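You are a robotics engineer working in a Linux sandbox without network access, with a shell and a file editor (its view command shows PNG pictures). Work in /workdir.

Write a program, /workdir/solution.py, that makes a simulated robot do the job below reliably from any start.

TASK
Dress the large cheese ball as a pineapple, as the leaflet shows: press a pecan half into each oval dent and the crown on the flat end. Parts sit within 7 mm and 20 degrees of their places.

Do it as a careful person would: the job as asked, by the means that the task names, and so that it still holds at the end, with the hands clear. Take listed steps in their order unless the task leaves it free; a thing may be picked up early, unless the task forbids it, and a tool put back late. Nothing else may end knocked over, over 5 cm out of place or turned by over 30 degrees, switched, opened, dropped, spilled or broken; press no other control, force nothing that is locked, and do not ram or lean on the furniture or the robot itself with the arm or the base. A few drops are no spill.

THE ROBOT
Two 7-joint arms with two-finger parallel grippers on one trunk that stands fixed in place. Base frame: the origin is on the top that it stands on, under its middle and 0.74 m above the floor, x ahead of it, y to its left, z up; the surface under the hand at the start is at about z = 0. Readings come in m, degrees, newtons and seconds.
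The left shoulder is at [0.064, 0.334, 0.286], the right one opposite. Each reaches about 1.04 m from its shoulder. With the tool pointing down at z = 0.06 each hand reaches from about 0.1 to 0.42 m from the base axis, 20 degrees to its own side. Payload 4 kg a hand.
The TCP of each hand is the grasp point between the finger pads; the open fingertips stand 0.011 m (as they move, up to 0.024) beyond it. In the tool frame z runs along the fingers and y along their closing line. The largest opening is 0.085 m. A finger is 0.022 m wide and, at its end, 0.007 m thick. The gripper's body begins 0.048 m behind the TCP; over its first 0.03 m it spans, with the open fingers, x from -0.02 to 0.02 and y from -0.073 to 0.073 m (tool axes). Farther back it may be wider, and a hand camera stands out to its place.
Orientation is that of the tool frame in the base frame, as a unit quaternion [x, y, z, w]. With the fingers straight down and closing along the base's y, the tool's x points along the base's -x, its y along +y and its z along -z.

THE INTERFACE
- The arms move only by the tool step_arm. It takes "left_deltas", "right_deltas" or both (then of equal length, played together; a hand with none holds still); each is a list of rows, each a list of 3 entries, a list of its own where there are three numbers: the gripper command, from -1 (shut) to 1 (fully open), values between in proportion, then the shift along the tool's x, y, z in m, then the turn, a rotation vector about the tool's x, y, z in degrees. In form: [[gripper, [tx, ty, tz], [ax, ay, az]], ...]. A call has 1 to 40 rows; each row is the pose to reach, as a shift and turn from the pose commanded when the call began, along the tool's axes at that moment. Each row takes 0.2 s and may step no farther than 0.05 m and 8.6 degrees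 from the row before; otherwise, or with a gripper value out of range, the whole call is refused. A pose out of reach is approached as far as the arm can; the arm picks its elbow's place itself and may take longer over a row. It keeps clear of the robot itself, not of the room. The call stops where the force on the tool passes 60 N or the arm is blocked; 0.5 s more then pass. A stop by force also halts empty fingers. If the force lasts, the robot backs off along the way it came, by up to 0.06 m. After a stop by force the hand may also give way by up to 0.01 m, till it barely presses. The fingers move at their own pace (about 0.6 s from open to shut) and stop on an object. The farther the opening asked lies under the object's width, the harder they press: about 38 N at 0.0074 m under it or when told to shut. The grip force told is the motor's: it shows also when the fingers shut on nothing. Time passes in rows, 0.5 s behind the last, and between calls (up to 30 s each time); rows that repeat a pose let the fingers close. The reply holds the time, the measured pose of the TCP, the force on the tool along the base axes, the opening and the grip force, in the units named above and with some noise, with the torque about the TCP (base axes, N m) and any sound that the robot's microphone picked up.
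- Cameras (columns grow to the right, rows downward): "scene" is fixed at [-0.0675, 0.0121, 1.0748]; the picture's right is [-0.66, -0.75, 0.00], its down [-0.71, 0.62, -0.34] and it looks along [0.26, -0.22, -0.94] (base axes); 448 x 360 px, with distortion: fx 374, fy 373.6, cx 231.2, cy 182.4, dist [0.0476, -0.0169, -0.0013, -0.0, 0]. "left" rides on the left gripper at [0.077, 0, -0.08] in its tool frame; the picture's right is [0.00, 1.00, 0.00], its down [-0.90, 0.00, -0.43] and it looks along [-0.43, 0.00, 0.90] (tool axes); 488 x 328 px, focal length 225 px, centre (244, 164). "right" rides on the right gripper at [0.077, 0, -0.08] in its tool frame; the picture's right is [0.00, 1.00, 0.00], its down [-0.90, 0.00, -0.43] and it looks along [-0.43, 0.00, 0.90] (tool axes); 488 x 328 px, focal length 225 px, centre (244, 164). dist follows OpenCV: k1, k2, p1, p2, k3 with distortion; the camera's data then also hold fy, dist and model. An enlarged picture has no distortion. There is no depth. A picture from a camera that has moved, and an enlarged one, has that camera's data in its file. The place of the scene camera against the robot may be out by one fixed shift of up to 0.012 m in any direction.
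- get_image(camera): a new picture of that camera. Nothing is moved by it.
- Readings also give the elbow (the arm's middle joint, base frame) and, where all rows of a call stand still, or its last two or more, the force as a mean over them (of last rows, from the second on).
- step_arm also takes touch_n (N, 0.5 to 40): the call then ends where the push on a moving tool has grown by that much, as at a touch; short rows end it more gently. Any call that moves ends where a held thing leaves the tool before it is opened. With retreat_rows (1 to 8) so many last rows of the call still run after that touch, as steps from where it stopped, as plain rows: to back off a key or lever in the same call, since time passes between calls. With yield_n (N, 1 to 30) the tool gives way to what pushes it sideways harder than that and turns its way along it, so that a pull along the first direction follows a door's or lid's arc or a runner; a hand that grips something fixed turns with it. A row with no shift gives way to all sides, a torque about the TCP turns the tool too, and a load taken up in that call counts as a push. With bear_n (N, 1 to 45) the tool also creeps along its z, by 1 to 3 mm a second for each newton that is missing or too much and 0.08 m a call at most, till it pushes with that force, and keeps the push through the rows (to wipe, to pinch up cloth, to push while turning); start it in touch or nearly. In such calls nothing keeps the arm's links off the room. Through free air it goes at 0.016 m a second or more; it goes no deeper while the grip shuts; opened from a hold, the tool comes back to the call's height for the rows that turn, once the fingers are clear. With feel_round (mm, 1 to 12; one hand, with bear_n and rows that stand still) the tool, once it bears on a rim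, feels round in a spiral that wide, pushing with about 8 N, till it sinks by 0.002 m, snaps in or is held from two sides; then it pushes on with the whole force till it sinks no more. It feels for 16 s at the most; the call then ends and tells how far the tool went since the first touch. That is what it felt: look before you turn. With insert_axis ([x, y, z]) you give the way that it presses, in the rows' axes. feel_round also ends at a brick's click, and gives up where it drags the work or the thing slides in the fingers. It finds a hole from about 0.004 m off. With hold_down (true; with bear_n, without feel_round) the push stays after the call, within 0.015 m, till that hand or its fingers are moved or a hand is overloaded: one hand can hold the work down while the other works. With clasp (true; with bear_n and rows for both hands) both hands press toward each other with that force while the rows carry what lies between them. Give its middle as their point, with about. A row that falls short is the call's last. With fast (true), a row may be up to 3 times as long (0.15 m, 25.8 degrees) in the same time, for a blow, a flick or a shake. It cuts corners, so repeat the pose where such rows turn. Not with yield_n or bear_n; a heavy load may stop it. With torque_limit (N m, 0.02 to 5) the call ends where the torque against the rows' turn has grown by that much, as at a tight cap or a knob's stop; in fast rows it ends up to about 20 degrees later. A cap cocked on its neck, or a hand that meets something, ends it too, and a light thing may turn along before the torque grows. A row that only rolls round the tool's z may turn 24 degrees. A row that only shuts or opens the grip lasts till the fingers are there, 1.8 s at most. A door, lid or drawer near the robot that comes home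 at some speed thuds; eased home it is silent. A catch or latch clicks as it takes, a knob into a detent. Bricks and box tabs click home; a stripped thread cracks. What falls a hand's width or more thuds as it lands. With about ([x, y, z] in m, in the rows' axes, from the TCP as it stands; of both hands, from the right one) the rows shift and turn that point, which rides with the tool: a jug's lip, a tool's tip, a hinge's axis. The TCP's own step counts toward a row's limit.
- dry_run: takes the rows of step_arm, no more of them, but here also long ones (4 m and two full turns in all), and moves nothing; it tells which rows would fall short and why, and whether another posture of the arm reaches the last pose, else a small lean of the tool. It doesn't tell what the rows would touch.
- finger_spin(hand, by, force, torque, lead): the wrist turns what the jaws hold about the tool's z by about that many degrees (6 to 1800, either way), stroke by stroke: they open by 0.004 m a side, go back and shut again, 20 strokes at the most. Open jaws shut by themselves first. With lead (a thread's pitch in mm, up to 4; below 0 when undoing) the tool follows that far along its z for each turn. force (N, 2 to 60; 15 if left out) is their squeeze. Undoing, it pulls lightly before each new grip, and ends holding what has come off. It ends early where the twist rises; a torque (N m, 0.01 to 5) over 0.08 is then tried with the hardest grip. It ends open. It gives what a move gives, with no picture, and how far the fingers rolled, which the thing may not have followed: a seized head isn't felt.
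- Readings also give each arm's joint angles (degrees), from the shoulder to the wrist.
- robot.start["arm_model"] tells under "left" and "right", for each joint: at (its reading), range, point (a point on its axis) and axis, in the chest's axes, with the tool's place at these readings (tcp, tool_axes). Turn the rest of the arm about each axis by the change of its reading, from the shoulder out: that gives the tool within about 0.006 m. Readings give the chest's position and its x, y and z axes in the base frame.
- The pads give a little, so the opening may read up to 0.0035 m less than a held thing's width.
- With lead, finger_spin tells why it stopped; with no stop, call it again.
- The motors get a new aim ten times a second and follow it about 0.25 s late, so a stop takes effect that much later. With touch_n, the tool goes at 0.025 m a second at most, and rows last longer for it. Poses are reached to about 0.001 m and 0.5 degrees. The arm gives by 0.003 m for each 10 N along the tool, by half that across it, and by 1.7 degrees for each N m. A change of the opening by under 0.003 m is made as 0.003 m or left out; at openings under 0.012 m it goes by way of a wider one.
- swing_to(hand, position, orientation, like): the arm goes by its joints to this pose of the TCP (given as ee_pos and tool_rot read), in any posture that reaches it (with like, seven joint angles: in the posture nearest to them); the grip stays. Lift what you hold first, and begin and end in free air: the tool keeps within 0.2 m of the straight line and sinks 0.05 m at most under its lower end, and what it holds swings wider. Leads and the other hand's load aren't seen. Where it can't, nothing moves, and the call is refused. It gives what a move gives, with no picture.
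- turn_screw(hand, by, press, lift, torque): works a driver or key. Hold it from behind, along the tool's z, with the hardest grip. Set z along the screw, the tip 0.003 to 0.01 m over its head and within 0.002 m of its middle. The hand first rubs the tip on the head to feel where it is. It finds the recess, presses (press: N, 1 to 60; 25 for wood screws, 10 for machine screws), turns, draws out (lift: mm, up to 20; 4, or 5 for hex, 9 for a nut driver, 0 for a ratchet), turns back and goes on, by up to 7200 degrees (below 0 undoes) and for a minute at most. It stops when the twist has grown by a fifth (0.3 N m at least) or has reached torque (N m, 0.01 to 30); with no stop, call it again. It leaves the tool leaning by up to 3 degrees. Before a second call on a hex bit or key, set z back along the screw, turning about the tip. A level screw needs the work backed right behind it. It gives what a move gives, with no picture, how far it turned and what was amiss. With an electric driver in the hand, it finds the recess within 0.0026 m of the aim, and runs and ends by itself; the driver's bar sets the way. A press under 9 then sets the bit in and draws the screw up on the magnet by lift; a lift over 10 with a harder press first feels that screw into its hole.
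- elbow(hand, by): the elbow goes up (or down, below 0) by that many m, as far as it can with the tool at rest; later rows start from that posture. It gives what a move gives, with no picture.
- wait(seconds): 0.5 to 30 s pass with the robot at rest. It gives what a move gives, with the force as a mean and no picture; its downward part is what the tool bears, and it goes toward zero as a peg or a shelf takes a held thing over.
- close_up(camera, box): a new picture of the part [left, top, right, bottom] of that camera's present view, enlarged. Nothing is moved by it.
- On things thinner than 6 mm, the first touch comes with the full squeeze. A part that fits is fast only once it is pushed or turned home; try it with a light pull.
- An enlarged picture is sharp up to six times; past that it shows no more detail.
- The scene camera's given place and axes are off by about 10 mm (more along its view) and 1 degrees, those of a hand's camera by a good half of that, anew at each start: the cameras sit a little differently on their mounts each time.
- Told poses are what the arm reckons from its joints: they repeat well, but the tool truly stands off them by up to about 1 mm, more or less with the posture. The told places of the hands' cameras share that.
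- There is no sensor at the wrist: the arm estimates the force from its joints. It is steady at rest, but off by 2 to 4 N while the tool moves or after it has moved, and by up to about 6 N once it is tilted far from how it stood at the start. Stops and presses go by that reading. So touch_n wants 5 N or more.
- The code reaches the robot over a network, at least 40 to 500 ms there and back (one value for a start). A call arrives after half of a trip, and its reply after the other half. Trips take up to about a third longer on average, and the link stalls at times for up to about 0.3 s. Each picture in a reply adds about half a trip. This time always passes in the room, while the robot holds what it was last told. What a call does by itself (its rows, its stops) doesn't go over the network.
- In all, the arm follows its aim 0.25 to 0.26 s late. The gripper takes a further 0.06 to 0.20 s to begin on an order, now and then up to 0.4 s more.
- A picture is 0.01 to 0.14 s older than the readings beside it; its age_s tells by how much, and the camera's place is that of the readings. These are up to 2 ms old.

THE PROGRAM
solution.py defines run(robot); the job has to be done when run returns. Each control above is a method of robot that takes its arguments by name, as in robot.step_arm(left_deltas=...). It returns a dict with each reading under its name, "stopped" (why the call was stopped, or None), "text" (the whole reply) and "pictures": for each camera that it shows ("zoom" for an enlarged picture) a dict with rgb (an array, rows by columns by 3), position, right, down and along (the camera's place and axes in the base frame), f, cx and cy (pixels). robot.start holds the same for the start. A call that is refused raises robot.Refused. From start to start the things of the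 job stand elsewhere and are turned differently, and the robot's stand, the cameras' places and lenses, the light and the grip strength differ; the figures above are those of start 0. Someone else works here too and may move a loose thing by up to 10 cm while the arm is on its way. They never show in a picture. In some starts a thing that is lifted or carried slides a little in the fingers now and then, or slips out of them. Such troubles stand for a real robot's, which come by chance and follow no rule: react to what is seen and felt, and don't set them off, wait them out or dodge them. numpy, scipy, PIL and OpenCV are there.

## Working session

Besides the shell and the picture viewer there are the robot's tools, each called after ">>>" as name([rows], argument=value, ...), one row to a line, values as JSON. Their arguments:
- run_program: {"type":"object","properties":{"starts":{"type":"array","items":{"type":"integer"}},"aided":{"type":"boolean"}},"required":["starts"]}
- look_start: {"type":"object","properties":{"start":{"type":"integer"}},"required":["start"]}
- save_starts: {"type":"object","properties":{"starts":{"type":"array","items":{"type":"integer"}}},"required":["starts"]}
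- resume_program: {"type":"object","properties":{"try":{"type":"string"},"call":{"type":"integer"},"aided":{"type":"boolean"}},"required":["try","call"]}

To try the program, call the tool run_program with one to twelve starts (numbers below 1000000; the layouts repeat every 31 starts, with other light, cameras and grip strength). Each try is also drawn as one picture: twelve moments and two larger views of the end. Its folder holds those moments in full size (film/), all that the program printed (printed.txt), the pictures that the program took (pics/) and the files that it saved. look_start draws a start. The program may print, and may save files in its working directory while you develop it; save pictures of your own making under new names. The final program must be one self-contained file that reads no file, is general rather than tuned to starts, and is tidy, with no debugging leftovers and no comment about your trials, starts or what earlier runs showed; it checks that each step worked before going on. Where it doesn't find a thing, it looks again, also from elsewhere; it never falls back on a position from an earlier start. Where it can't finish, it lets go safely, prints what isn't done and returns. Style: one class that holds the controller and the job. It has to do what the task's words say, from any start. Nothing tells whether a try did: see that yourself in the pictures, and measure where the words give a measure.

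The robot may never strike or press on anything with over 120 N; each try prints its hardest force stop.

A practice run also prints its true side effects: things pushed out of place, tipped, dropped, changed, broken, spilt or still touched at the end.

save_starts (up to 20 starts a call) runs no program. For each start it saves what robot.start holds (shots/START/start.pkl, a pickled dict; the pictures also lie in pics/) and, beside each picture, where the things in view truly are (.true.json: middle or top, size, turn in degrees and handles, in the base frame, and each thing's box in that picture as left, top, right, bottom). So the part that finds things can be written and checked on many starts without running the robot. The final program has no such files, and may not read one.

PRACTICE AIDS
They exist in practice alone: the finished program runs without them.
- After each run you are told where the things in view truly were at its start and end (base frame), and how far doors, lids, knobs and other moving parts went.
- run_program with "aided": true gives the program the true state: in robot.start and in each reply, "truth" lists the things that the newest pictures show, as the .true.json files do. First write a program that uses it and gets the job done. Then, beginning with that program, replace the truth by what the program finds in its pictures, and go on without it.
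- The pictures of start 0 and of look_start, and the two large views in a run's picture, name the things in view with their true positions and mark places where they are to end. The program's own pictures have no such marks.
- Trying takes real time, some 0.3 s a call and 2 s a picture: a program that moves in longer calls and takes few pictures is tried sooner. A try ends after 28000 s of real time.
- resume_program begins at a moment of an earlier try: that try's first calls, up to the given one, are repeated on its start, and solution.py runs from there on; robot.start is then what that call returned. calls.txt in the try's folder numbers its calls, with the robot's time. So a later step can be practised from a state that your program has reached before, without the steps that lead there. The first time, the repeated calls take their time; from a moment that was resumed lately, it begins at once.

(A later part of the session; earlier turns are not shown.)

```bash
cd /workdir && sed -n 160,225p src/10_motion.py; cat src/20_views.py src/25_scene.py
```

```text
        if self.held and self.held["hand"] == hand and self.held["solid"] is CROWN:
            load = [[0, 0, 0, 0.035], [*(-0.045 * self.held["grip"]["pose"][1][2]), 0.02]]
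        local = np.r_[fingers, load, HAND_SPHERES]
        centres = [tcp[:, None] + local[:, :3] @ tool.transpose(0, 2, 1)]
        radii = list(local[:, 3])
        for joint, inner, width, count, radius in ((5, 3, 0.018, 5, 0.044), (3, 1, 0.030, 7, 0.050)):
            centres.append(points[:, joint, None] + np.array([[width], [-width]]) * axes[:, joint, None])
            share = np.arange(1, count + 1)[:, None] / (count + 1)
            centres.append(points[:, joint, None] + share * (points[:, inner] - points[:, joint])[:, None])
            radii += [radius] * (count + 2)
        return np.concatenate(centres, 1), np.array(radii)

    def to_leaflet(self, points):
        """A lower bound of the distance to the leaflet with its stand."""
        back, across, height = np.moveaxis((points - self.leaflet[0]) @ self.leaflet[1], -1, 0)
        face = height * np.sin(LEAFLET_LEAN) - back * np.cos(LEAFLET_LEAN)
        slope = height * np.cos(LEAFLET_LEAN) + back * np.sin(LEAFLET_LEAN)
        beyond = np.where(face > 0, slope - LEAFLET_LENGTH, height - LEAFLET_LENGTH * np.cos(LEAFLET_LEAN))
        gaps = np.stack([face, beyond, np.abs(across) - LEAFLET_WIDTH / 2])
        return np.linalg.norm(np.maximum(gaps, 0), axis=0) + np.minimum(gaps.max(0), 0)

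    def to_platter_rim(self, points):
        """Roughly the distance in plan to the platter's outline, negative inside."""
        local = ((points - self.platter[0]) @ self.platter[1])[..., :2]
        scale = (np.abs(local / PLATTER_RADII) ** 2.4).sum(-1) ** (1 / 2.4) + 1e-9
        return np.linalg.norm(local, axis=-1) * (1 - 1 / scale)

    def to_ball(self, points, swell=0.0):
        """Roughly the distance to the ball, made larger all round by swell."""
        radii = BALL_RADII + swell
        local = ((points - self.platter[0]) @ self.platter[1] - BALL_CENTRE) / radii
        scale = np.linalg.norm(local, axis=-1) + 1e-9
        return scale * (scale - 1) / (np.linalg.norm(local / radii, axis=-1) + 1e-9)

    def to_low_things(self, points):
        """Distance to the table with what may lie on it, to the platter, to the dressed ball and to the crown."""
        cell = np.clip(((points - GRID[0, 0])[..., :2] / CELL).astype(int), 0, np.array(self.bare.shape) - 1)
        table = points[..., 2] - BOARD_HEIGHT * (self.bare[cell[..., 0], cell[..., 1]] < 0.03)
        platter = np.maximum(self.to_platter_rim(points), points[..., 2] - 0.016)
        return np.min([table, platter, self.to_ball(points, 0.007), self.to_crown(points)], 0)

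    def to_crown(self, points):
        if self.crown is None:
            return np.ones(points.shape[:-1])
        return self.to_segment(points, self.crown[0], self.backed(self.crown, 0.04)[0]) - 0.031

    def to_fixtures(self, points):
        """Distance to the leaflet, the walls and the mast."""
        plan = ((points - self.leaflet[0]) @ self.leaflet[1])[..., :2]
        askew = 0.05 * np.abs(plan[..., 1]) * (plan[..., 0] > 0)
        found = [self.to_leaflet(points), np.minimum(plan - FREE_ROOM[0], FREE_ROOM[1] - plan).min(-1) - askew]
        found += [self.to_segment(points, a, b) - radius for a, b, radius in MAST]
        return np.min(found, 0)

    def to_column(self, hand, points):
        shoulder = self.chain[hand]["point"][1]
        foot = np.r_[self.chain[hand]["point"][0, :2], 0.0]
        return np.minimum(self.to_segment(points, foot, foot + 0.25 * UP) - 0.052,
                          np.linalg.norm(points - shoulder, axis=-1) - 0.072)

    def clearance(self, hand, q, opening, working=False, beside=None):
        """The least gap around the arm. Working fingers may come close to the work.

        beside is the posture of the other arm; without it only that arm's column counts.
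        """
        centres, radii = self.body(hand, q, opening)

    # ------------------------------------------------------------------ pictures

    def as_view(self, camera, picture):
        """A picture with its camera's data, its tints against the table's wood, and what each pixel shows."""
        log = np.log(cv2.GaussianBlur(picture["rgb"].astype(np.float32), (0, 0), 0.8) + 4)
        red, blue, light = log[..., 0] - log[..., 1], log[..., 2] - log[..., 1], log[..., 1]
        if camera not in self.wood:
            wooden = (red - blue > 0.42) & (red > 0.12) & (light > 3.3)
            self.wood[camera] = np.median(red[wooden]), np.median(blue[wooden])
        red, blue = red - self.wood[camera][0], blue - self.wood[camera][1]
        rules = {GREEN: (red < -0.34) & (blue < 0.17) | (red + 0.25 * blue < -0.21) & (blue < 0),
                 BLUE: (red < -0.33) & (blue > 0.25), NUT: red > 0.13, ELSE: light < 3.2,
                 WHITE: (red < -0.11) & (blue > 0.19), CHEESE: (red < -0.085) & (red > -0.26),
                 WOOD: (red > -0.085) & (np.abs(blue) < 0.2)}
        kinds = np.select(list(rules.values()), list(rules), ELSE).astype(np.uint8)
        axes = Rotation.from_matrix(np.c_[picture["right"], picture["down"], picture["along"]]).as_matrix()
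        return {"camera": camera, "position": np.array(picture["position"]), "axes": axes,
                "focal": np.array([picture["f"], picture.get("fy") or picture["f"]]),
                "centre": np.array([picture["cx"], picture["cy"]]) - 0.5, "lens": np.array(picture.get("dist", ())),
                "red": red, "blue": blue, "light": light, "kinds": kinds}

    def eye(self, view, error=None):
        """The pose of a view's camera, corrected for the error of its mount."""
        error = self.mount_error[view["camera"]] if error is None else error
        return view["position"] + view["axes"] @ error[:3], view["axes"] @ Rotation.from_rotvec(error[3:]).as_matrix()

    def project(self, view, points, error=None):
        position, axes = self.eye(view, error)
        local = (points - position) @ axes
        flat = np.clip(local[..., :2] / np.maximum(local[..., 2:], 1e-4), -2, 2)
        if view["lens"].any():
            squared = np.minimum((flat ** 2).sum(-1, keepdims=True), 2.0)
            flat = flat * (1 + squared * (view["lens"][0] + squared * view["lens"][1]))
        return flat * view["focal"] + view["centre"]

    def rays(self, view, pixels):
        flat = ideal = (np.asarray(pixels, float) - view["centre"]) / view["focal"]
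        for _ in range(4 if view["lens"].any() else 0):
            squared = (ideal ** 2).sum(-1, keepdims=True)
            ideal = flat / (1 + squared * (view["lens"][0] + squared * view["lens"][1]))
        return self.unit(np.concatenate([ideal, np.ones_like(ideal[..., :1])], -1) @ self.eye(view)[1].T)

    def on_level(self, view, pixels, height):
        """Where the rays through the pixels meet the level plane at this height."""
        position, rays = self.eye(view)[0], self.rays(view, pixels)
        return position + rays * (height - position[2]) / np.minimum(rays[..., 2:], -1e-3)

    def sample(self, view, image, points):
        """The image's values at the points' pixels; zero outside the picture."""
        pixels = np.rint(self.project(view, points)).astype(int)
        u, v = pixels[..., 0], pixels[..., 1]
        inside = (u >= 0) & (v >= 0) & (u < image.shape[1]) & (v < image.shape[0])
        values = image[np.where(inside, v, 0), np.where(inside, u, 0)]
        values[~inside] = 0
        return values

    def photo(self, camera, point=None, radius=None):
        """A whole picture, or an enlarged one of what lies within radius of the point."""
        if point is None:
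            return self.as_view(camera, self.robot.get_image(camera=camera)["pictures"][camera])
        first, (position, axes) = self.robot.start["pictures"][camera], self.pose(camera)
        frame = {"camera": camera, "position": position + axes @ CAMERA_AT, "axes": axes @ CAMERA_AXES,
                 "focal": first["f"], "centre": np.array([first["cx"], first["cy"]]), "lens": np.zeros(0)}
        size = np.array(first["rgb"].shape[1::-1], float)
        depth = max((point - frame["position"]) @ frame["axes"][:, 2], 0.05)
        half = size / size[1] * np.clip(first["f"] * radius / depth, size[1] / 12, size[1] / 2.2)
        middle = np.clip(self.project(frame, point), half, size - half)
        reply = self.robot.close_up(camera=camera, box=np.r_[middle - half, middle + half].tolist())
        return self.as_view(camera, reply["pictures"]["zoom"])

    def sight_gap(self, eye, points):
        """How closely the lines of sight from the eye to the points pass fixtures, ball and crown."""
        line = points[..., None, :] + np.linspace(0.04, 1, 25)[:, None] * (eye - points)[..., None, :]
        crown = self.to_crown(line) + np.where(self.to_crown(points) < -0.01, 1, 0.008)[..., None]
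        return np.min([self.to_fixtures(line), self.to_ball(line, -0.004), crown,
                       *(self.to_column(hand, line) for hand in HANDS)], 0).min(-1)

    def in_sight(self, view, points):
        """Which of the points a hand's present view shows from near enough, with nothing before them."""
        eye, other = self.eye(view)[0], OTHER[view["camera"]]
        centres, radii = self.body(other, self.joints(other), self.opening[other])
        passing = np.linalg.norm(np.cross(self.unit(points - eye)[:, None], centres[0] - eye), axis=-1)
        return ((self.sample(view, view["kinds"], points) > ELSE) & (np.linalg.norm(points - eye, axis=1) < 0.55)
                & (passing > radii).all(1) & (self.sight_gap(eye, points) > 0))

    def look_at(self, point, distance, hands, earlier=(), apart=35, turned=0, normal=UP, lean=40):
        """Aim a hand's camera at the point, from up to lean degrees off the normal; gives the hand, or None.

        The line of sight lies apart degrees from those of the earlier tool axes, and the tool is turned from them.
        """
        base = self.upright(normal)
        aimed = DOWN @ self.turn("y", AIM_OFF_FINGERS)
        sight = self.turn("y", -AIM_OFF_FINGERS)[:, 2]
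        options = []
        for tilt in np.linspace(0, lean, 3):
            for leaning in base @ np.array(self.leanings(tilt, 12)):
                eye = point + distance * leaning[:, 2]
                if self.sight_gap(eye, point) < 0.002:
                    continue
                for roll in range(0, 360, 30):
                    axes = leaning @ self.turn("z", roll) @ aimed
                    if all(self.angle(axes @ sight, other @ sight) >= apart
                           and self.twist(axes, other) >= turned for other in earlier):
                        for hand in hands:
                            effort = self.twist(axes, self.aim[hand][1]) + 60 * (hand != self.active)
                            options.append((effort + (0.5 if earlier else 2) * tilt, hand,
                                            (eye - axes @ CAMERA_AT, axes), 0.02 * tilt * (not earlier)))
        plans = []
        for _, hand, pose, penalty in sorted(options, key=lambda option: option[0]):
            plan = self.plan(hand, [pose])
            if plan and plan["gap"] > 0.015:
                plans.append(dict(plan, cost=plan["cost"] + penalty + 1.5 * (hand != self.active)))
            if len(plans) == 12:
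                break
        for plan in sorted(plans, key=lambda plan: plan["cost"])[:3]:
            try:
                self.go(plan)
                return plan["hand"]
            except Setback as setback:
                print(setback)
        return None

    # ------------------------------------------------------------------ the leaflet and the platter

    @staticmethod
    def oval(radii, count, power=2.0):
        """Points round an oval in the xy plane."""
        turn = np.linspace(0, 2 * np.pi, count, endpoint=False)
        circle = np.c_[np.cos(turn), np.sin(turn)]
        return np.c_[np.sign(circle) * np.abs(circle) ** (2 / power) * radii, np.zeros(count)]

    def leaflet_pattern(self):
        """Points in the leaflet's frame, each with what it should show."""
        sheet = np.array([[0, 1, 0], [np.sin(LEAFLET_LEAN), 0, np.cos(LEAFLET_LEAN)], [0, 0, 0]])
        pattern = []
        for across, up, *radii, slant in LEAFLET_DRAWINGS:
            for share, shift, count, kind in ((0.3, 0.17, 4, CHEESE), (0.88, 0, 10, BLUE), (1.18, 0, 10, WHITE)):
                ring = self.oval(share * np.array(radii), count) + [shift * radii[0], 0, 0]
                pattern += [(point, kind) for point in (ring @ self.turn("z", slant).T + [across, up, 0]) @ sheet]
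        for across in np.linspace(-1, 1, 9) * (LEAFLET_WIDTH / 2 - 0.005):
            pattern += [(np.array([across, up, 0]) @ sheet, WHITE) for up in (0.005, 0.115)]
            pattern += [(np.array([-0.008, across, 0]), WOOD)]
        pattern += [(np.array([0, side * (LEAFLET_WIDTH / 2 + 0.008), 0]), WOOD) for side in (1, -1)]
        return pattern

    def platter_outline(self, margin, count):
        return self.oval(PLATTER_RADII + margin, count, 2.4) + [0.002, 0, 0.013]

    def platter_pattern(self):
        """Points in the platter's frame, each with what it should show."""
        pattern = [(point, WOOD if margin > 0 else BLUE) for margin in (-0.008, -0.003, 0.003, 0.009)
                   for point in self.platter_outline(margin, 26)]
        pattern += [(np.array([x, y, 0.008]), BLUE) for x in (0.09, 0.12) for y in (-0.04, 0, 0.04)]
        for index, dent in enumerate(DENTS):
            height, kind = (0.005, NUT) if index in self.filled else (0, CHEESE)
            points = [[-0.009, 0, height], [0.009, 0, height]] @ self.turn("yx", dent[3:]).T
            pattern += [(point + np.array(dent[:3]) / 1000, kind) for point in points]
        return pattern

    def search(self, score, around, spread, count):
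        """The row of numbers within spread of around that scores best, by a narrowing random search."""
        rows = around + spread * self.random.uniform(-1, 1, (count, len(spread)))
        jitter = np.multiply(spread, 2 / count ** (1 / len(spread)))
        for keep in np.geomspace(count / 120 + 20, 15, 9).astype(int):
            scores = np.concatenate([score(part) for part in np.array_split(rows, len(rows) // 3000 + 1)])
            best, jitter = rows[np.argsort(-scores)[:keep]], 0.68 * jitter
            rows = np.r_[best, np.repeat(best, 12, 0) + jitter * self.random.normal(size=(12 * keep, len(spread)))]
        return best[0]

    @staticmethod
    def set_out(points, places):
        """The points, once for each place: a row of x, y, z and degrees about the vertical."""
        turns = Rotation.from_rotvec(np.radians(places[:, 3:]) * UP).as_matrix()
        return points @ turns.transpose(0, 2, 1) + places[:, None, :3]

    def match(self, views, pattern, around, spread, count):
        """The pose on the table, within spread of (x, y, degrees), at which the pattern fits the views best.

        Also gives the share of the pattern's points in view that fit. White tells little: so are wall and robot.
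        """
        points, wanted = np.array([p for p, _ in pattern]), np.array([kind for _, kind in pattern])
        worth = np.where(np.eye(8), [0, 0, 0.7, 0.3, 1.5, 1.5, 1.5, 1], [0, 0, -0.7, -0.15, -0.5, -0.5, -0.3, -0.3])

        def seen(places):
            world = self.set_out(points, np.insert(places, 2, 0, 1))
            return np.array([self.sample(view, view["kinds"], world) for view in views])

        best = self.search(lambda places: worth[wanted, seen(places)].sum((0, 2)), around, spread, count)
        kinds = seen(best[None])
        share = (kinds == wanted).sum() / max((kinds > ELSE).sum(), len(points) / 2)
        return (best * [1, 1, 0], self.turn("z", best[2])), share

    def place_of(self, pose):
        return np.array([pose[0][0], pose[0][1], self.heading(pose[1][:, 0])])

    def find_leaflet(self, views):
        """The leaflet and the wall behind it are all that can be in the arms' way high up."""
        for _ in range(4):
            self.leaflet, share = self.match(views, self.leaflet_pattern(), [0.45, 0, 0], [0.45, 0.65, 110], 100000)
            if share > 0.6:
                return
            views = [self.photo(camera) for camera in self.mount_error]
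        print("The leaflet is not seen clearly.")

    def find_platter(self, views):
        self.platter = self.match(views, self.platter_pattern(), [0.35, 0, 0], [0.35, 0.55, 180], 80000)[0]

    def platter_stands(self, view):
        """Whether a whole view shows the platter's outline where it is thought to be."""
        inner, outer, foot = (self.sample(view, view["kinds"], (self.platter_outline(margin, 90) * [1, 1, height])
                                          @ self.platter[1].T + self.platter[0])
                              for margin, height in ((-0.006, 1), (0.006, 1), (0.006, 0)))
        amiss = (inner == WOOD) | (outer == BLUE) & (foot == BLUE)
        return amiss.sum() < 5 and ((inner == BLUE) & ((outer == WOOD) | (foot == WOOD))).sum() > 8

    def match_platter(self, view, reach):
        """Move the platter to where this view shows it, up to reach away; tells whether it was seen."""
        if self.calibrated and self.platter_stands(view):
            return True
        pose, share = self.match([view], self.platter_pattern(), self.place_of(self.platter),
                                 [reach, reach, min(180, 700 * reach)], int(2e5 * reach))
        if share > 0.55:
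            self.platter = pose
        return share > 0.55

    def trace_rims(self, view):
        """Find the thin dark rims of the empty dents, and the outlines of seated pecans, in an enlarged view.

        Gives points on the rims in the platter's frame, their pixels and the rims' normals in the picture.
        """
        eye, rims = self.eye(view)[0], []
        for index, dent in enumerate(DENTS):
            middle, axes = self.on_ball(dent)
            if self.unit(eye - middle) @ axes[:, 2] > 0.5:
                rim = self.oval(PECAN[0], 24) + 0.0045 * UP if index in self.filled else self.oval(DENT_RADII, 24)
                rims.append(rim @ self.turn("yx", dent[3:]).T + np.array(dent[:3]) / 1000)
        if not rims:
            return np.empty((0, 3)), np.empty((0, 2)), np.empty((0, 2))
        rims = np.array(rims)
        per_mm = self.scale(view, self.on_ball(BALL_TOP)[0])
        shade = view["light"] + view["blue"]
        dark = cv2.GaussianBlur(shade, (0, 0), 1.5 * per_mm) - cv2.GaussianBlur(shade, (0, 0), 0.3 * per_mm)
        size = 2 * int(1.5 * per_mm) + 1
        dark[cv2.erode((view["kinds"] == CHEESE).astype(np.uint8), np.ones((size, size))) == 0] = 0
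        if self.filled:
            nuts = cv2.GaussianBlur(self.nut_mask(view, per_mm).astype(np.float32), (0, 0), 0.6 * per_mm)
            dark += 0.24 * nuts * (1 - nuts)
        wide = cv2.GaussianBlur(np.clip(dark, 0, 0.06), (0, 0), 0.8 * per_mm)
        few = rims[:, ::2].reshape(-1, 3)
        place = self.search(lambda places: self.sample(view, wide, self.set_out(few, places)).sum(1),
                            np.insert(self.place_of(self.platter), 2, 0),
                            [0.009, 0.009, 0.001 if self.calibrated else 0.012, 5], 4000)
        pixels = self.project(view, self.set_out(rims.reshape(-1, 3), place[None])[0]).reshape(len(rims), -1, 2)
        normals = self.unit(np.roll(pixels, -1, 1) - np.roll(pixels, 1, 1))[..., ::-1] * [1, -1]
        steps = np.linspace(-1.6, 1.6, 41) * per_mm
        across = pixels[..., None, :] + normals[..., None, :] * steps[:, None]
        depth = map_coordinates(dark, [across[..., 1], across[..., 0]], order=1)
        found = (depth.max(-1) > 0.015) & (np.abs(depth.argmax(-1) - 20) < 19)
        found &= (found.mean(1) > 0.45)[:, None]
        return rims[found], (pixels + normals * steps[depth.argmax(-1)][..., None])[found], normals[found]

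    def fit_rims(self, traced, hands=()):
        """Fit the platter's pose, and the mounts of these hands' cameras, to pairs of a view and its traced rims.

        Gives the median misfit in pixels.
        """
        first = np.r_[self.place_of(self.platter), np.ravel([self.mount_error[hand] for hand in hands])]
        leeway = np.r_[0.01, 0.01, 1.0, np.tile([0.01] * 3 + [0.012] * 3, len(hands))]

        def misfit(x):
            errors = dict(zip(hands, x[3:].reshape(-1, 6)))
            place = np.insert(x[:3], 2, 0)[None]
            return np.concatenate([((self.project(view, self.set_out(points, place)[0], errors.get(view["camera"]))
                                     - pixels) * normals).sum(1) for view, (points, pixels, normals) in traced])

        x = least_squares(lambda x: np.r_[misfit(x), (x - first) / leeway], first, loss="soft_l1", x_scale=leeway).x
        self.platter = np.r_[x[:2], 0], self.turn("z", x[2])
        self.mount_error.update(zip(hands, x[3:].reshape(-1, 6)))
        return np.median(np.abs(misfit(x)))

    def study_ball(self, hand, count):
        """Enlarged views of the ball from well different sides, each with its traced rims; and the whole views."""
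        traced, whole, earlier, turned = [], [], [], 0 if self.calibrated else 70
        for _ in range(count + 3):
            if len(traced) == count or not self.look_at(self.on_ball(BALL_TOP)[0], 0.2, [hand], earlier, 35, turned):
                break
            earlier.append(self.aim[hand][1])
            whole.append(self.photo(hand))
            if self.match_platter(whole[-1], 0.02 if traced else 0.12):
                self.take_note(whole[-1])
                view = self.photo(hand, self.on_ball(BALL_TOP)[0], 0.075)
                rims = self.trace_rims(view)
                if len(rims[0]) >= 12:
                    traced.append((view, rims))
        return traced, whole

    def calibrate(self):
        """The dents show at once where the platter stands and how each hand's camera sits on its mount."""
        traced, whole = (right + left for right, left in zip(self.study_ball("right", 4), self.study_ball("left", 4)))
        hands = [hand for hand in HANDS if sum(view["camera"] == hand for view, _ in traced) >= 2]
        if not hands:
            self.find_platter([self.photo(camera) for camera in self.mount_error])
            raise Setback("the ball's dents are not seen")
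        traced = [pair for pair in traced if pair[0]["camera"] in hands]
        self.fit_rims(traced, hands)
        self.hands, self.calibrated = hands, True
        self.fit_rims([(view, self.trace_rims(view)) for view, _ in traced], hands)
        leaflet, share = self.match(whole, self.leaflet_pattern(), self.place_of(self.leaflet), [0.03, 0.03, 4], 4000)
        if share > 0.7:
            self.leaflet = leaflet

    def locate_platter(self):
        """Measure the platter's pose anew, but keep the old one where the two agree."""
        before, traced = self.platter, []
        for hand in sorted(self.hands, key=lambda hand: hand != self.active):
            if len(traced) < 2 and (hand == self.active or not self.held):
                traced += self.study_ball(hand, 3)[0]
        if len(traced) < 2 or self.fit_rims(traced) > 2.5:
            return
        ends = np.array([[-0.11, 0, 0], [0.06, 0, 0]])
        shift = ends @ (self.platter[1] - before[1]).T + self.platter[0] - before[0]
        if np.linalg.norm(shift, axis=1).max() < 0.0025:
            self.platter = before
```

```bash
cd /workdir && cat src/28_table.py src/30_pecans.py
```

```text
    # ------------------------------------------------------------------ keeping track of the table

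    def on_table(self, points, margin=0.0):
        plan = ((points - self.leaflet[0]) @ self.leaflet[1])[..., :2]
        return ((plan > TABLE[0] + margin) & (plan < TABLE[1] - margin)).all(-1)

    def spot(self, view, kind, height, least, most):
        """Where the patches of this kind and size (in square mm) lie, about this high over the table or the ball."""
        eye, axes = self.eye(view)
        _, _, stats, middles = cv2.connectedComponentsWithStats((view["kinds"] == kind).astype(np.uint8))
        found = []
        for pixels, middle in zip(stats[1:, cv2.CC_STAT_AREA], middles[1:]):
            if pixels < 12:
                continue
            line = np.linspace(eye, self.on_level(view, middle, height), 200)
            point = line[np.argmax(np.r_[self.to_ball(line[:-1], 0.004) < 0, True])]
            depth = (point - eye) @ axes[:, 2]
            area = 1e6 * pixels * depth ** 3 / np.linalg.norm(point - eye) / view["focal"].prod()
            if (least < area < most and self.on_table(point, -0.08)
                    and self.to_leaflet(line).min() > 0 and self.to_leaflet(point) > height / 3):
                found.append(point)
        return found

    def crown_shows(self, view):
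        """The share of green where the middle of the crown's tuft should show."""
        core = self.crown[0] + self.oval(0.012, 12) @ view["axes"].T
        return (self.sample(view, view["kinds"], core) == GREEN).mean()

    def note_crown(self, view):
        for point in self.spot(view, GREEN, 0.045, 900, 6000):
            if self.crown is None or self.to_crown(point) > 0:
                self.crown = np.r_[point[:2], 0.06], np.eye(3)

    def take_note(self, view):
        """Bring the map, the loose pecans and the crown up to date from a whole view by an empty hand."""
        if self.held:
            return
        if self.crown and not self.crown_shows(view) and self.in_sight(view, self.crown[0][None])[0]:
            self.crown = None
        self.note_crown(view)
        eye = self.eye(view)[0]
        seen = self.on_table(GRID, -0.08) & (self.sample(view, view["kinds"], GRID) > ELSE)
        seen[seen] = self.in_sight(view, GRID[seen])
        self.ground[seen] = self.sample(view, view["kinds"], GRID[seen])
        self.bare = CELL * distance_transform_edt(self.ground == WOOD)
        seated = [self.pecan_place(index)[0] for index in self.filled]
        found = [point for point in self.spot(view, NUT, 0.008, 130, 1500)
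                 if np.linalg.norm(point - eye) < 0.6 and (point[2] > 0.034 or self.to_ball(point) > 0.007)
                 and all(np.linalg.norm(np.cross(self.unit(point - eye), pecan - eye)) > 0.012 for pecan in seated)]
        self.pecans = found + [old for old in self.pecans if not self.in_sight(view, old[None])[0]
                               and all(np.linalg.norm(old - new) > 0.025 for new in found)]

    def forget_pecan(self, place):
        self.pecans = [pecan for pecan in self.pecans if np.linalg.norm(pecan - place) > 0.014]

    def map_ground(self, point, radius, kind):
        self.ground[np.linalg.norm((GRID - point)[..., :2], axis=-1) < radius] = kind
        self.bare = CELL * distance_transform_edt(self.ground == WOOD)

    def look_further(self, distance=0.36):
        """Look at the most likely part of the table that is not yet seen; tells whether there was one."""
        unseen = (self.ground == UNSEEN) & self.on_table(GRID, -0.02) & (self.to_ball(GRID + 0.012 * UP) > 0.01)
        unseen &= np.min([self.to_fixtures(GRID), *(self.to_column(hand, GRID) for hand in HANDS)], 0) > 0.01
        unseen &= np.linalg.norm(GRID - self.platter[0], axis=-1) < 0.75
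        if not unseen.any() or not self.has_time():
            return False
        middle = self.platter[0] if self.dropped is None else self.dropped
        likely = unseen * np.exp(-np.linalg.norm(GRID - middle, axis=-1) / 0.2)
        point = GRID[np.unravel_index((gaussian_filter(likely, 6) * unseen).argmax(), unseen.shape)]
        hand = self.look_at(point, distance, self.hands)
        if hand:
            self.take_note(self.photo(hand))
        self.ground[(self.ground == UNSEEN) & (np.linalg.norm(GRID - point, axis=-1) < 0.07)] = ELSE
        return True

    def tries_at(self, point):
        return sum(np.linalg.norm(point - place) < 0.018 for place in self.tried)

    def bare_spots(self, room):
        """Places well inside the table with this much bare wood all round, the nearest to the platter first."""
        spots = GRID[::4, ::4][self.bare[::4, ::4] >= room]
        open_room = np.min([self.to_fixtures(spots), *(self.to_column(hand, spots) for hand in HANDS)], 0)
        spots = spots[self.on_table(spots, 0.14) & (open_room > room + 0.03)]
        return sorted(spots, key=lambda spot: np.linalg.norm(spot - self.platter[0]) + 0.2 * self.tries_at(spot))

    # ------------------------------------------------------------------ measuring pecans and the crown

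    def scale(self, view, point):
        """Pixels for each mm at this point."""
        return view["focal"][0] / max((point - self.eye(view)[0]) @ view["axes"][:, 2], 0.05) / 1000

    @staticmethod
    def smoothed(mask, gaps, spikes):
        """The mask with gaps and spikes of up to these radii (in pixels) taken off."""
        for operation, radius in ((cv2.MORPH_CLOSE, gaps), (cv2.MORPH_OPEN, spikes)):
            disc = cv2.getStructuringElement(cv2.MORPH_ELLIPSE, (2 * int(radius) + 1,) * 2)
            mask = cv2.morphologyEx(mask.astype(np.uint8), operation, disc)
        return mask

    @staticmethod
    def outlines(mask):
        return [outline[:, 0] for outline in cv2.findContours(mask, cv2.RETR_EXTERNAL, cv2.CHAIN_APPROX_NONE)[0]]

    def nut_mask(self, view, per_mm):
        """The nut-coloured patches, those of touching pecans cut apart at their waist."""
        mask = self.smoothed(view["kinds"] == NUT, 0.8 * per_mm, 0.8 * per_mm)
        for outline in self.outlines(mask):
            hull = cv2.convexHull(outline)
            if cv2.contourArea(hull) > 600 * per_mm ** 2:
                depth = np.array([cv2.pointPolygonTest(hull, point, True) for point in outline.astype(float)])
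                first = depth.argmax()
                steps = np.abs(np.arange(len(outline)) - first)
                far = np.minimum(steps, len(outline) - steps) > 40 * per_mm
                if far.any() and depth[first] > 2 * per_mm:
                    second = np.where(far, np.linalg.norm(outline - outline[first], axis=1), np.inf).argmin()
                    cv2.line(mask, outline[first].tolist(), outline[second].tolist(), 0, 2)
        return mask

    def sight(self, view, solid, near, within):
        """What an enlarged view tells of the pecan or the crown nearest to a point, or None.

        Gives the eye, the ray to its middle, the planes through the eye that touch its outline, how grooved it is,
        and how far to which side of its middle a yellowish stem shows.
        """
        per_mm, size = self.scale(view, near), np.array(view["kinds"].shape[::-1])
        if solid is PECAN:
            mask, least, most = self.nut_mask(view, per_mm), 130, 750
        else:
            mask, least, most = self.smoothed(view["kinds"] == GREEN, per_mm, 5 * per_mm), 900, 4500
        outlines = [outline for outline in self.outlines(mask) if least < cv2.contourArea(outline) / per_mm ** 2 < most
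                    and outline.min() > 0 and (outline < size - 1).all()]
        offsets = [np.linalg.norm(outline.mean(0) - self.project(view, near)) / per_mm / 1000 for outline in outlines]
        if not outlines or min(offsets) > within:
            return None
        hull = cv2.convexHull(outlines[np.argmin(offsets)])[:, 0]
        outward = self.oval(1, 36)[:, :2]
        along = outward[:, ::-1] * [-1, 1]
        touch = outward * ((hull @ outward.T).max(0) + 0.3)[:, None] + along * (along @ hull.mean(0))[:, None]
        planes = self.unit(np.cross(self.rays(view, touch + 20 * along), self.rays(view, touch - 20 * along)))
        inner = cv2.fillConvexPoly(np.zeros(size[::-1], np.uint8), hull, 1)
        inner = cv2.erode(inner, np.ones((int(5 * per_mm),) * 2))
        light = view["light"]
        ridges = cv2.GaussianBlur(light, (0, 0), 0.5 * per_mm) - cv2.GaussianBlur(light, (0, 0), 1.2 * per_mm)
        middle = np.argwhere(inner)[:, ::-1].mean(0)
        yellow = np.argwhere((inner > 0) & (view["red"] > -0.32) & (view["blue"] < -0.2) & (light > 3.4))[:, ::-1]
        stem = view["axes"][:, :2] @ (yellow - middle).sum(0) / max(len(yellow), 150 * per_mm ** 2) / per_mm / 1000
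        return {"eye": self.eye(view)[0], "ray": self.rays(view, middle), "planes": planes,
                "grooves": ridges[inner > 0].std(), "stem": stem}

    def fit_solid(self, solid, sightings, first, floor=None, flat=False):
        """The pose near the first at which the solid touches the planes of all sightings, and the misfit in mm.

        With a floor (a pose) the solid rests on its xy plane, and with flat it does so without leaning.
        """
        planes = np.array([sighting["planes"] for sighting in sightings])
        eyes = np.array([[sighting["eye"]] for sighting in sightings])

        def moved(x):
            return first[0] + x[:3] / 1000, first[1] @ Rotation.from_rotvec(x[3:] / 10).as_matrix()

        def misfit(x):
            position, axes = moved(x)
            gaps = ((position - eyes) * planes).sum(-1) + self.reach(solid, planes @ axes)
            gaps = (gaps - 0.8 * gaps.mean(1, keepdims=True)).ravel()  # an outline may be a little wide or narrow
            if floor is not None:
                normal = floor[1][:, 2]
                sunk = (position - floor[0]) @ normal - self.reach(solid, -normal @ axes)
                gaps = np.r_[gaps, [sunk] * 20, np.repeat(0.03 * flat * (normal @ axes)[:2], 20)]
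            return np.r_[1000 * gaps, 0.02 * x]

        result = least_squares(misfit, np.zeros(6), loss="soft_l1", f_scale=0.5 if solid is PECAN else 2, max_nfev=30)
        return moved(result.x), np.sqrt(np.mean(result.fun[:planes[..., 0].size] ** 2))

    def crossing(self, sightings):
        """The point nearest to all rays."""
        across = [np.eye(3) - np.outer(sighting["ray"], sighting["ray"]) for sighting in sightings]
        return np.linalg.solve(sum(across), sum(part @ sighting["eye"] for part, sighting in zip(across, sightings)))

    def lies_on_ball(self, point):
        return point[2] > 0.03 and self.to_ball(point) < 0.012

    def floors_under(self, point):
        """The poses of what a thing at this point may rest on: a dent, or else table, board or platter."""
        if self.lies_on_ball(point):
            return [dent for dent in map(self.on_ball, DENTS) if np.linalg.norm(dent[0] - point) < 0.013]
        around = self.ground[np.linalg.norm((GRID - point)[..., :2], axis=-1) < 0.035]
        on_wood = (around == WOOD).sum() > 3 * np.isin(around, (WHITE, BLUE)).sum() + 5
        return [(level * UP, np.eye(3)) for level in ((0,) if on_wood else (0, BOARD_HEIGHT))]

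    def fit_thing(self, solid, sightings):
        """The pose of a pecan or the crown from two or more sightings, whether it rests flat, and the misfit."""
        if solid is PECAN:
            firsts = [(self.crossing(sightings), leaning @ self.turn("z", yaw) @ side) for side in (np.eye(3), FLIP)
                      for yaw in (0, 60, 120) for leaning in self.leanings(0) + self.leanings(45, 4)]
        else:
            firsts = [(self.crossing(sightings) + 0.015 * leaning[:, 2], leaning)
                      for leaning in self.leanings(0) + self.leanings(78)]

        def fit(first, floor=None, flat=False):
            pose, misfit = self.fit_solid(solid, sightings, first, floor, flat)
            facing = np.array([-sighting["ray"] @ pose[1][:, 2] for sighting in sightings])
            grooved = np.array([sighting["grooves"] > 0.045 for sighting in sightings])
            if solid is PECAN:
                wrong_side = np.where(grooved, facing < 0, facing > 0.5).sum()
            else:
                wrong_side = sum(sighting["stem"] @ pose[1][:, 2] > 0.005 for sighting in sightings)
            flat = flat and abs(pose[1][:, 2] @ floor[1][:, 2]) > 0.98
            odd = 0 if flat else 0.35 if floor else 0.55
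            sunk = max(0, self.reach(solid, -UP @ pose[1]) - pose[0][2]) * (solid is PECAN)
            return {"solid": solid, "pose": pose, "flat": flat, "misfit": misfit, "sightings": sightings,
                    "doubt": misfit / self.good_fit(solid) + 0.6 * wrong_side + odd + 200 * sunk}

        fits = [min(map(fit, firsts), key=lambda thing: thing["doubt"])]
        place, axes = fits[0]["pose"]
        for floor in self.floors_under(place):
            level = floor[1] @ self.turn("z", self.heading(axes[:, 0] @ floor[1]))
            fits.append(fit((place, level), floor, True))
            if solid is PECAN:
                fits += [fit((place, level @ FLIP), floor, True), fit((place, axes), floor)]
        return min(fits, key=lambda thing: thing["doubt"])

    @staticmethod
    def good_fit(solid):
        """The misfit in mm that is usual for a true pose."""
        return 0.5 if solid is PECAN else 2.5

    def inspect(self, solid, near):
        """Look at the pecan or the crown near this point from several sides; gives its fit with the views."""
        distance, radius, lean = (0.19, 0.036, 40) if solid is PECAN else (0.24, 0.075, 56)
        sightings, views, earlier, thing = [], [], [], None
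        for _ in range(5):
            hand = self.look_at(near, distance, self.hands, earlier, lean=lean)
            if not hand:
                break
            earlier.append(self.aim[hand][1])
            if not sightings:
                views.append(self.photo(hand))
                self.take_note(views[-1])
                places = self.pecans if solid is PECAN else (self.crown or ())[:1]
                nearest = min(places, key=lambda place: np.linalg.norm(place - near), default=UP)
                if np.linalg.norm(nearest - near) > 0.04:
                    raise Setback("it is not where it was seen")
                near = nearest
            views.append(self.photo(hand, near, radius))
            sighting = self.sight(views[-1], solid, near, (0.4 if sightings else 0.6) * radius)
            if not sighting:
                continue
            sightings.append(sighting)
            near = sighting["eye"] + sighting["ray"] * (near[2] - sighting["eye"][2]) / sighting["ray"][2]
            if len(sightings) > 1:
                thing = self.fit_thing(solid, sightings)
                near = thing["pose"][0]
                if thing["doubt"] < 0.9 and thing["flat"] or len(sightings) == 3:
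                    break
        if thing is None or thing["misfit"] > 2.4 * self.good_fit(solid):
            raise Setback("its shape is not seen clearly")
        return dict(thing, views=views)
```

```bash
cd /workdir && cat src/40_handling.py
```

```text
    # ------------------------------------------------------------------ taking and putting down

    def pecan_grip(self, yaw, pitch=0, slide=0.0, gap=0.006, side=np.eye(3), lift=0.0):
        """A grip on a pecan: the fingers turned by yaw from across it, leaning by pitch, slid sideways and lifted.

        Gives the tool's pose in the pecan's frame, and over the spot on which the pecan is put down again.
        """
        width = 2 * self.reach(PECAN, self.turn("z", yaw)[:, 1])
        axes, lower = self.turn("y", pitch) @ DOWN, np.copysign(1, pitch)
        corner = [lower * np.interp(abs(pitch), (0, 15, 30, 45, 65), (11, 4.5, 1.5, 0, -2)) / 1000 + slide, 0,
                  (0.0016 if pitch else TIP_LIFT) + lift - 0.0045]
        tcp = corner + lower * 0.011 * axes[:, 0] - self.tip_reach(width) * axes[:, 2]
        pose = self.placed((np.zeros(3), self.turn("z", yaw)), (tcp, axes))
        cost = (np.interp(abs((yaw + 90) % 180 - 90), (0, 20, 40, 90), (0, 1, 3, 1.5)) + abs(pitch) / 15
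                + 200 * abs(slide) + 300 * (0.006 - gap) + 400 * abs(lift))
        return {"pose": self.placed((np.zeros(3), side), pose), "rest": (pose[0] + 0.0055 * UP, pose[1]),
                "width": width, "gap": gap, "cost": cost}

    def plain_grips(self, leaning, gaps=(0.006,)):
        """The grips in which a pecan can be pressed into a dent, with the fingers turned about their ends by leaning."""
        ends, grips = (TIP_LIFT - 0.0045) * UP, []
        raised = ends + np.abs(leaning[2, :2]) @ [0.0055, 0.0045] * UP
        for yaw, gap in product((0, 180), gaps):
            grip = self.pecan_grip(0, gap=gap)
            tcp, axes = self.placed((raised, self.turn("z", yaw) @ leaning), (grip["pose"][0] - ends, grip["pose"][1]))
            grips.append(dict(grip, pose=(tcp, axes), rest=(tcp + 0.0055 * UP, axes), leaning=leaning))
        return grips

    def shifting_grips(self, side):
        """The grips by which a pecan can be brought to a better place."""
        leans = [(0, slide) for slide in (0, 0.0045, -0.0045, 0.009, -0.009)]
        leans += [(pitch, 0) for pitch in (15, -15, 30, -30, 45, -45)]
        return [self.pecan_grip(yaw + half_turn, pitch, slide, gap, side, lift)
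                for yaw in (0, 20, -20, 40, -40, 90) for half_turn in (0, 180) for pitch, slide in leans
                for gap in (0.006, 0.003) for lift in ((0, 0.0025) if side is FLIP else (0,))]

    def flipping_grips(self):
        """Taken from low on one side and let go from low on the other, a pecan tips over onto its base."""
        rest = np.array([-0.02, 0, 0.027]), self.turn("y", -50) @ DOWN
        return [dict(self.pecan_grip(yaw, 65, side=FLIP), rest=rest) for yaw in (0, 180)]

    def edge_grips(self, pose):
        """A pecan that stands on its edge is taken by its ends and let go leaning, so that it falls onto its base."""
        way, grips = np.sign(pose[1][2, 1]), []
        for yaw, slide, gap, lift in product((90, 270), (0, 0.007, -0.007), (0.006, 0.003), (-0.004, 0)):
            grip = self.pecan_grip(yaw, 0, slide, gap, self.turn("x", -90 * way), lift)
            leaning = (0.014 + abs(slide)) * UP, self.turn("x", 35 * way)
            grips.append(dict(grip, rest=self.placed(leaning, grip["pose"])))
        return grips

    def crown_grip(self, roll, slant, side):
        """The tool's pose in the crown's frame, with the fingertips just past the middle of the tuft."""
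        return self.backed((np.zeros(3), self.turn("zyz", [roll, slant, side]) @ DOWN), 0.007)

    def crown_grips(self, pose):
        """Grips on the crown's tuft, the fingers slanted to its axis and closing about level.

        Where the slant allows it, the crown is put down standing.
        """
        grips = []
        for slant, cost in SLANTS.items():
            resting = (0.059 * UP, np.eye(3)) if slant <= 60 else ((TUFT_RADIUS + 0.003) * UP, pose[1])
            for side in range(0, 360, 30 if pose[1][2, 2] > 0.9 else 10):
                for roll in (0, 180):
                    grip = self.crown_grip(roll, slant, side)
                    closing, pointing = (pose[1] @ grip[1])[2, 1:]
                    if abs(closing) < 0.1 and pointing < -0.45:
                        grips.append({"pose": grip, "rest": self.placed(resting, grip), "width": 2 * TUFT_RADIUS,
                                      "gap": 0.012, "cost": cost, "slant": slant, "roll": roll})
        return grips

    def finger_room(self, tool, width, gap):
        """Points all through the room that the ends of the fingers need to close on a thing of this width."""
        half = width / 2 + gap
        local = np.stack(np.meshgrid(np.linspace(-0.011, 0.011, 5), np.outer([1, -1], [half, half + 0.007]),
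                                     self.tip_reach(width) - np.array([0, 0.005, 0.012, 0.025])), -1)
        return (tool[0] + local.reshape(-1, 1, 3) @ tool[1].T + self.oval(min(0.4 * gap, 0.003), 6)).reshape(-1, 3)

    def over_platter(self, points):
        """Whether all points are clear of the table and of the platter with its raised rim."""
        return (points[:, 2] > np.interp(self.to_platter_rim(points), *PLATTER_PROFILE) + 0.0008).all()

    def fingers_fit(self, tool, grip, thing):
        """Whether the views show that all the room which the fingers need round the thing is empty."""
        place, points = thing["pose"][0], self.finger_room(tool, grip["width"], grip["gap"])
        margin = -0.004 if self.lies_on_ball(place) else 0.003
        closed = self.finger_room(tool, grip["width"], 0)
        if not self.over_platter(np.r_[points, closed]) or self.to_ball(points).min() < margin:
            return False
        if thing["solid"] is CROWN:
            return True
        empty = points[:, 2] > place[2] + 0.018
        for view in thing["views"]:
            kinds = self.sample(view, view["kinds"], points)
            empty |= (kinds == WOOD) | (points[:, 2] > BOARD_HEIGHT + 0.0008) & ~np.isin(kinds, (UNSEEN, NUT))
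        return empty.all() and self.to_crown(points).min() > -0.002

    def way_to(self, tool, solid=PECAN):
        """From hovering over a grip down into it."""
        size = 1 if solid is PECAN else 1.4
        return [(self.backed(tool, 0.035 * size)[0] + 0.03 * size * UP, tool[1]), self.backed(tool, 0.02 * size), tool]

    def taking_plan(self, thing, grips):
        """The best plan to take the thing by one of the grips; a grip may name its hand and what it costs later on."""
        plans = []
        for grip in sorted(grips, key=lambda grip: grip["cost"]):
            if plans and grip["cost"] > plans[0]["grip"]["cost"] + 1.1:
                break
            tool = self.placed(thing["pose"], grip["pose"])
            if "views" in thing and not self.fingers_fit(tool, grip, thing):
                continue
            for hand in [grip["hand"]] if "hand" in grip else self.hands:
                plan = self.plan(hand, self.way_to(tool, thing["solid"]), grip["width"] + 2 * grip["gap"])
                if plan:
                    cost = plan["cost"] + 2 * grip["cost"] + grip.get("later", 0) + 1.5 * (hand != self.active)
                    plans.append(dict(plan, grip=grip, cost=cost))
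        return self.cheapest(plans)

    def confirm(self, hand, thing):
        """Make sure from hovering that the thing still lies there; gives its pose, measured more closely."""
        place, axes = thing["pose"]
        if thing["solid"] is PECAN:
            sighting = self.sight(self.photo(hand, place, 0.028), PECAN, place, 0.014)
            if sighting and np.linalg.norm(np.cross(sighting["ray"], place - sighting["eye"])) < 0.003:
                closer, turned = self.fit_thing(PECAN, thing["sightings"] + [sighting])["pose"]
                turned = turned @ self.turn("z", 180 * (turned[:, 0] @ axes[:, 0] < 0))
                return (closer, turned) if self.twist(turned, axes) < 12 else (place, axes)
        view = self.photo(hand)
        if thing["solid"] is CROWN and self.crown_shows(view) > 0.7:
            return place, axes
        self.take_note(view)
        raise Setback("it is not under the hand")

    def take(self, plan, thing, for_ball=False):
        """Hover, make sure that the thing still lies there, close the fingers on it and lift it."""
        hand, grip, solid = plan["hand"], plan["grip"], thing["solid"]
        self.set_opening(hand, grip["width"] + 2 * grip["gap"] - SPLAY)
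        self.go(plan)
        pose = self.confirm(hand, thing)
        hover, above, tool = self.way_to(self.placed(pose, grip["pose"]), solid)
        self.glide(hand, above)
        if not self.feel_to(hand, tool):
            raise Setback("the fingers met something")
        self.grasp(hand, grip["width"])
        self.held = {"hand": hand, "grip": grip, "solid": solid, "tries": 3 * for_ball}
        if solid is PECAN:
            self.forget_pecan(pose[0])
        else:
            self.crown = None
        self.glide(hand, above, hover, within=0.006)

    def holds(self, solid):
        """Whether the hand holds such a thing, ready for the ball; any other is put down."""
        if self.held and (self.held["solid"] is not solid or not self.held["tries"]):
            self.put_down()
        if self.held:
            self.held["tries"] -= 1
        return bool(self.held)

    def putting_plan(self, room, usable):
        """A plan to put the held thing down where there is this much room and the spot is usable, or None."""
        hand, grip = self.held["hand"], self.held["grip"]
        for place in self.bare_spots(room)[:60]:
            plans = []
            for spot in [(place, self.turn("z", yaw)) for yaw in range(0, 360, 45)]:
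                poses = self.way_to(self.placed(spot, grip["rest"]), self.held["solid"])
                plan = self.plan(hand, poses, grip["width"] + 0.012)
                if plan:
                    plans.append(dict(plan, spot=spot))
            for plan in sorted(plans, key=lambda plan: plan["cost"]):
                if usable(plan["spot"]):
                    return plan
        return None

    def put_down(self, usable=lambda spot: True):
        """Lay the held thing on a bare spot, one that is usable if there is any."""
        hand, grip, solid = self.held["hand"], self.held["grip"], self.held["solid"]
        plan = (self.putting_plan(0.065, usable) or self.putting_plan(0.04, usable)
                or self.putting_plan(0.03, lambda spot: True))
        if not plan:
            raise Setback("there is no bare spot within reach")
        (hover, above, tool), place = plan["poses"], plan["spot"][0]
        self.tried.append(place)
        self.go(plan)
        self.glide(hand, above)
        self.feel_to(hand, tool)
        self.tried.pop()
        self.held = None
        self.map_ground(place, 0.015, ELSE)
        if solid is PECAN:
            self.pecans.append(place + 0.006 * UP)
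        else:
            self.crown = place + 0.06 * UP, np.eye(3)
        self.set_opening(hand, grip["width"] + (0.006 if solid is PECAN else 0.02))
        self.withdraw(hand, above, hover)
```

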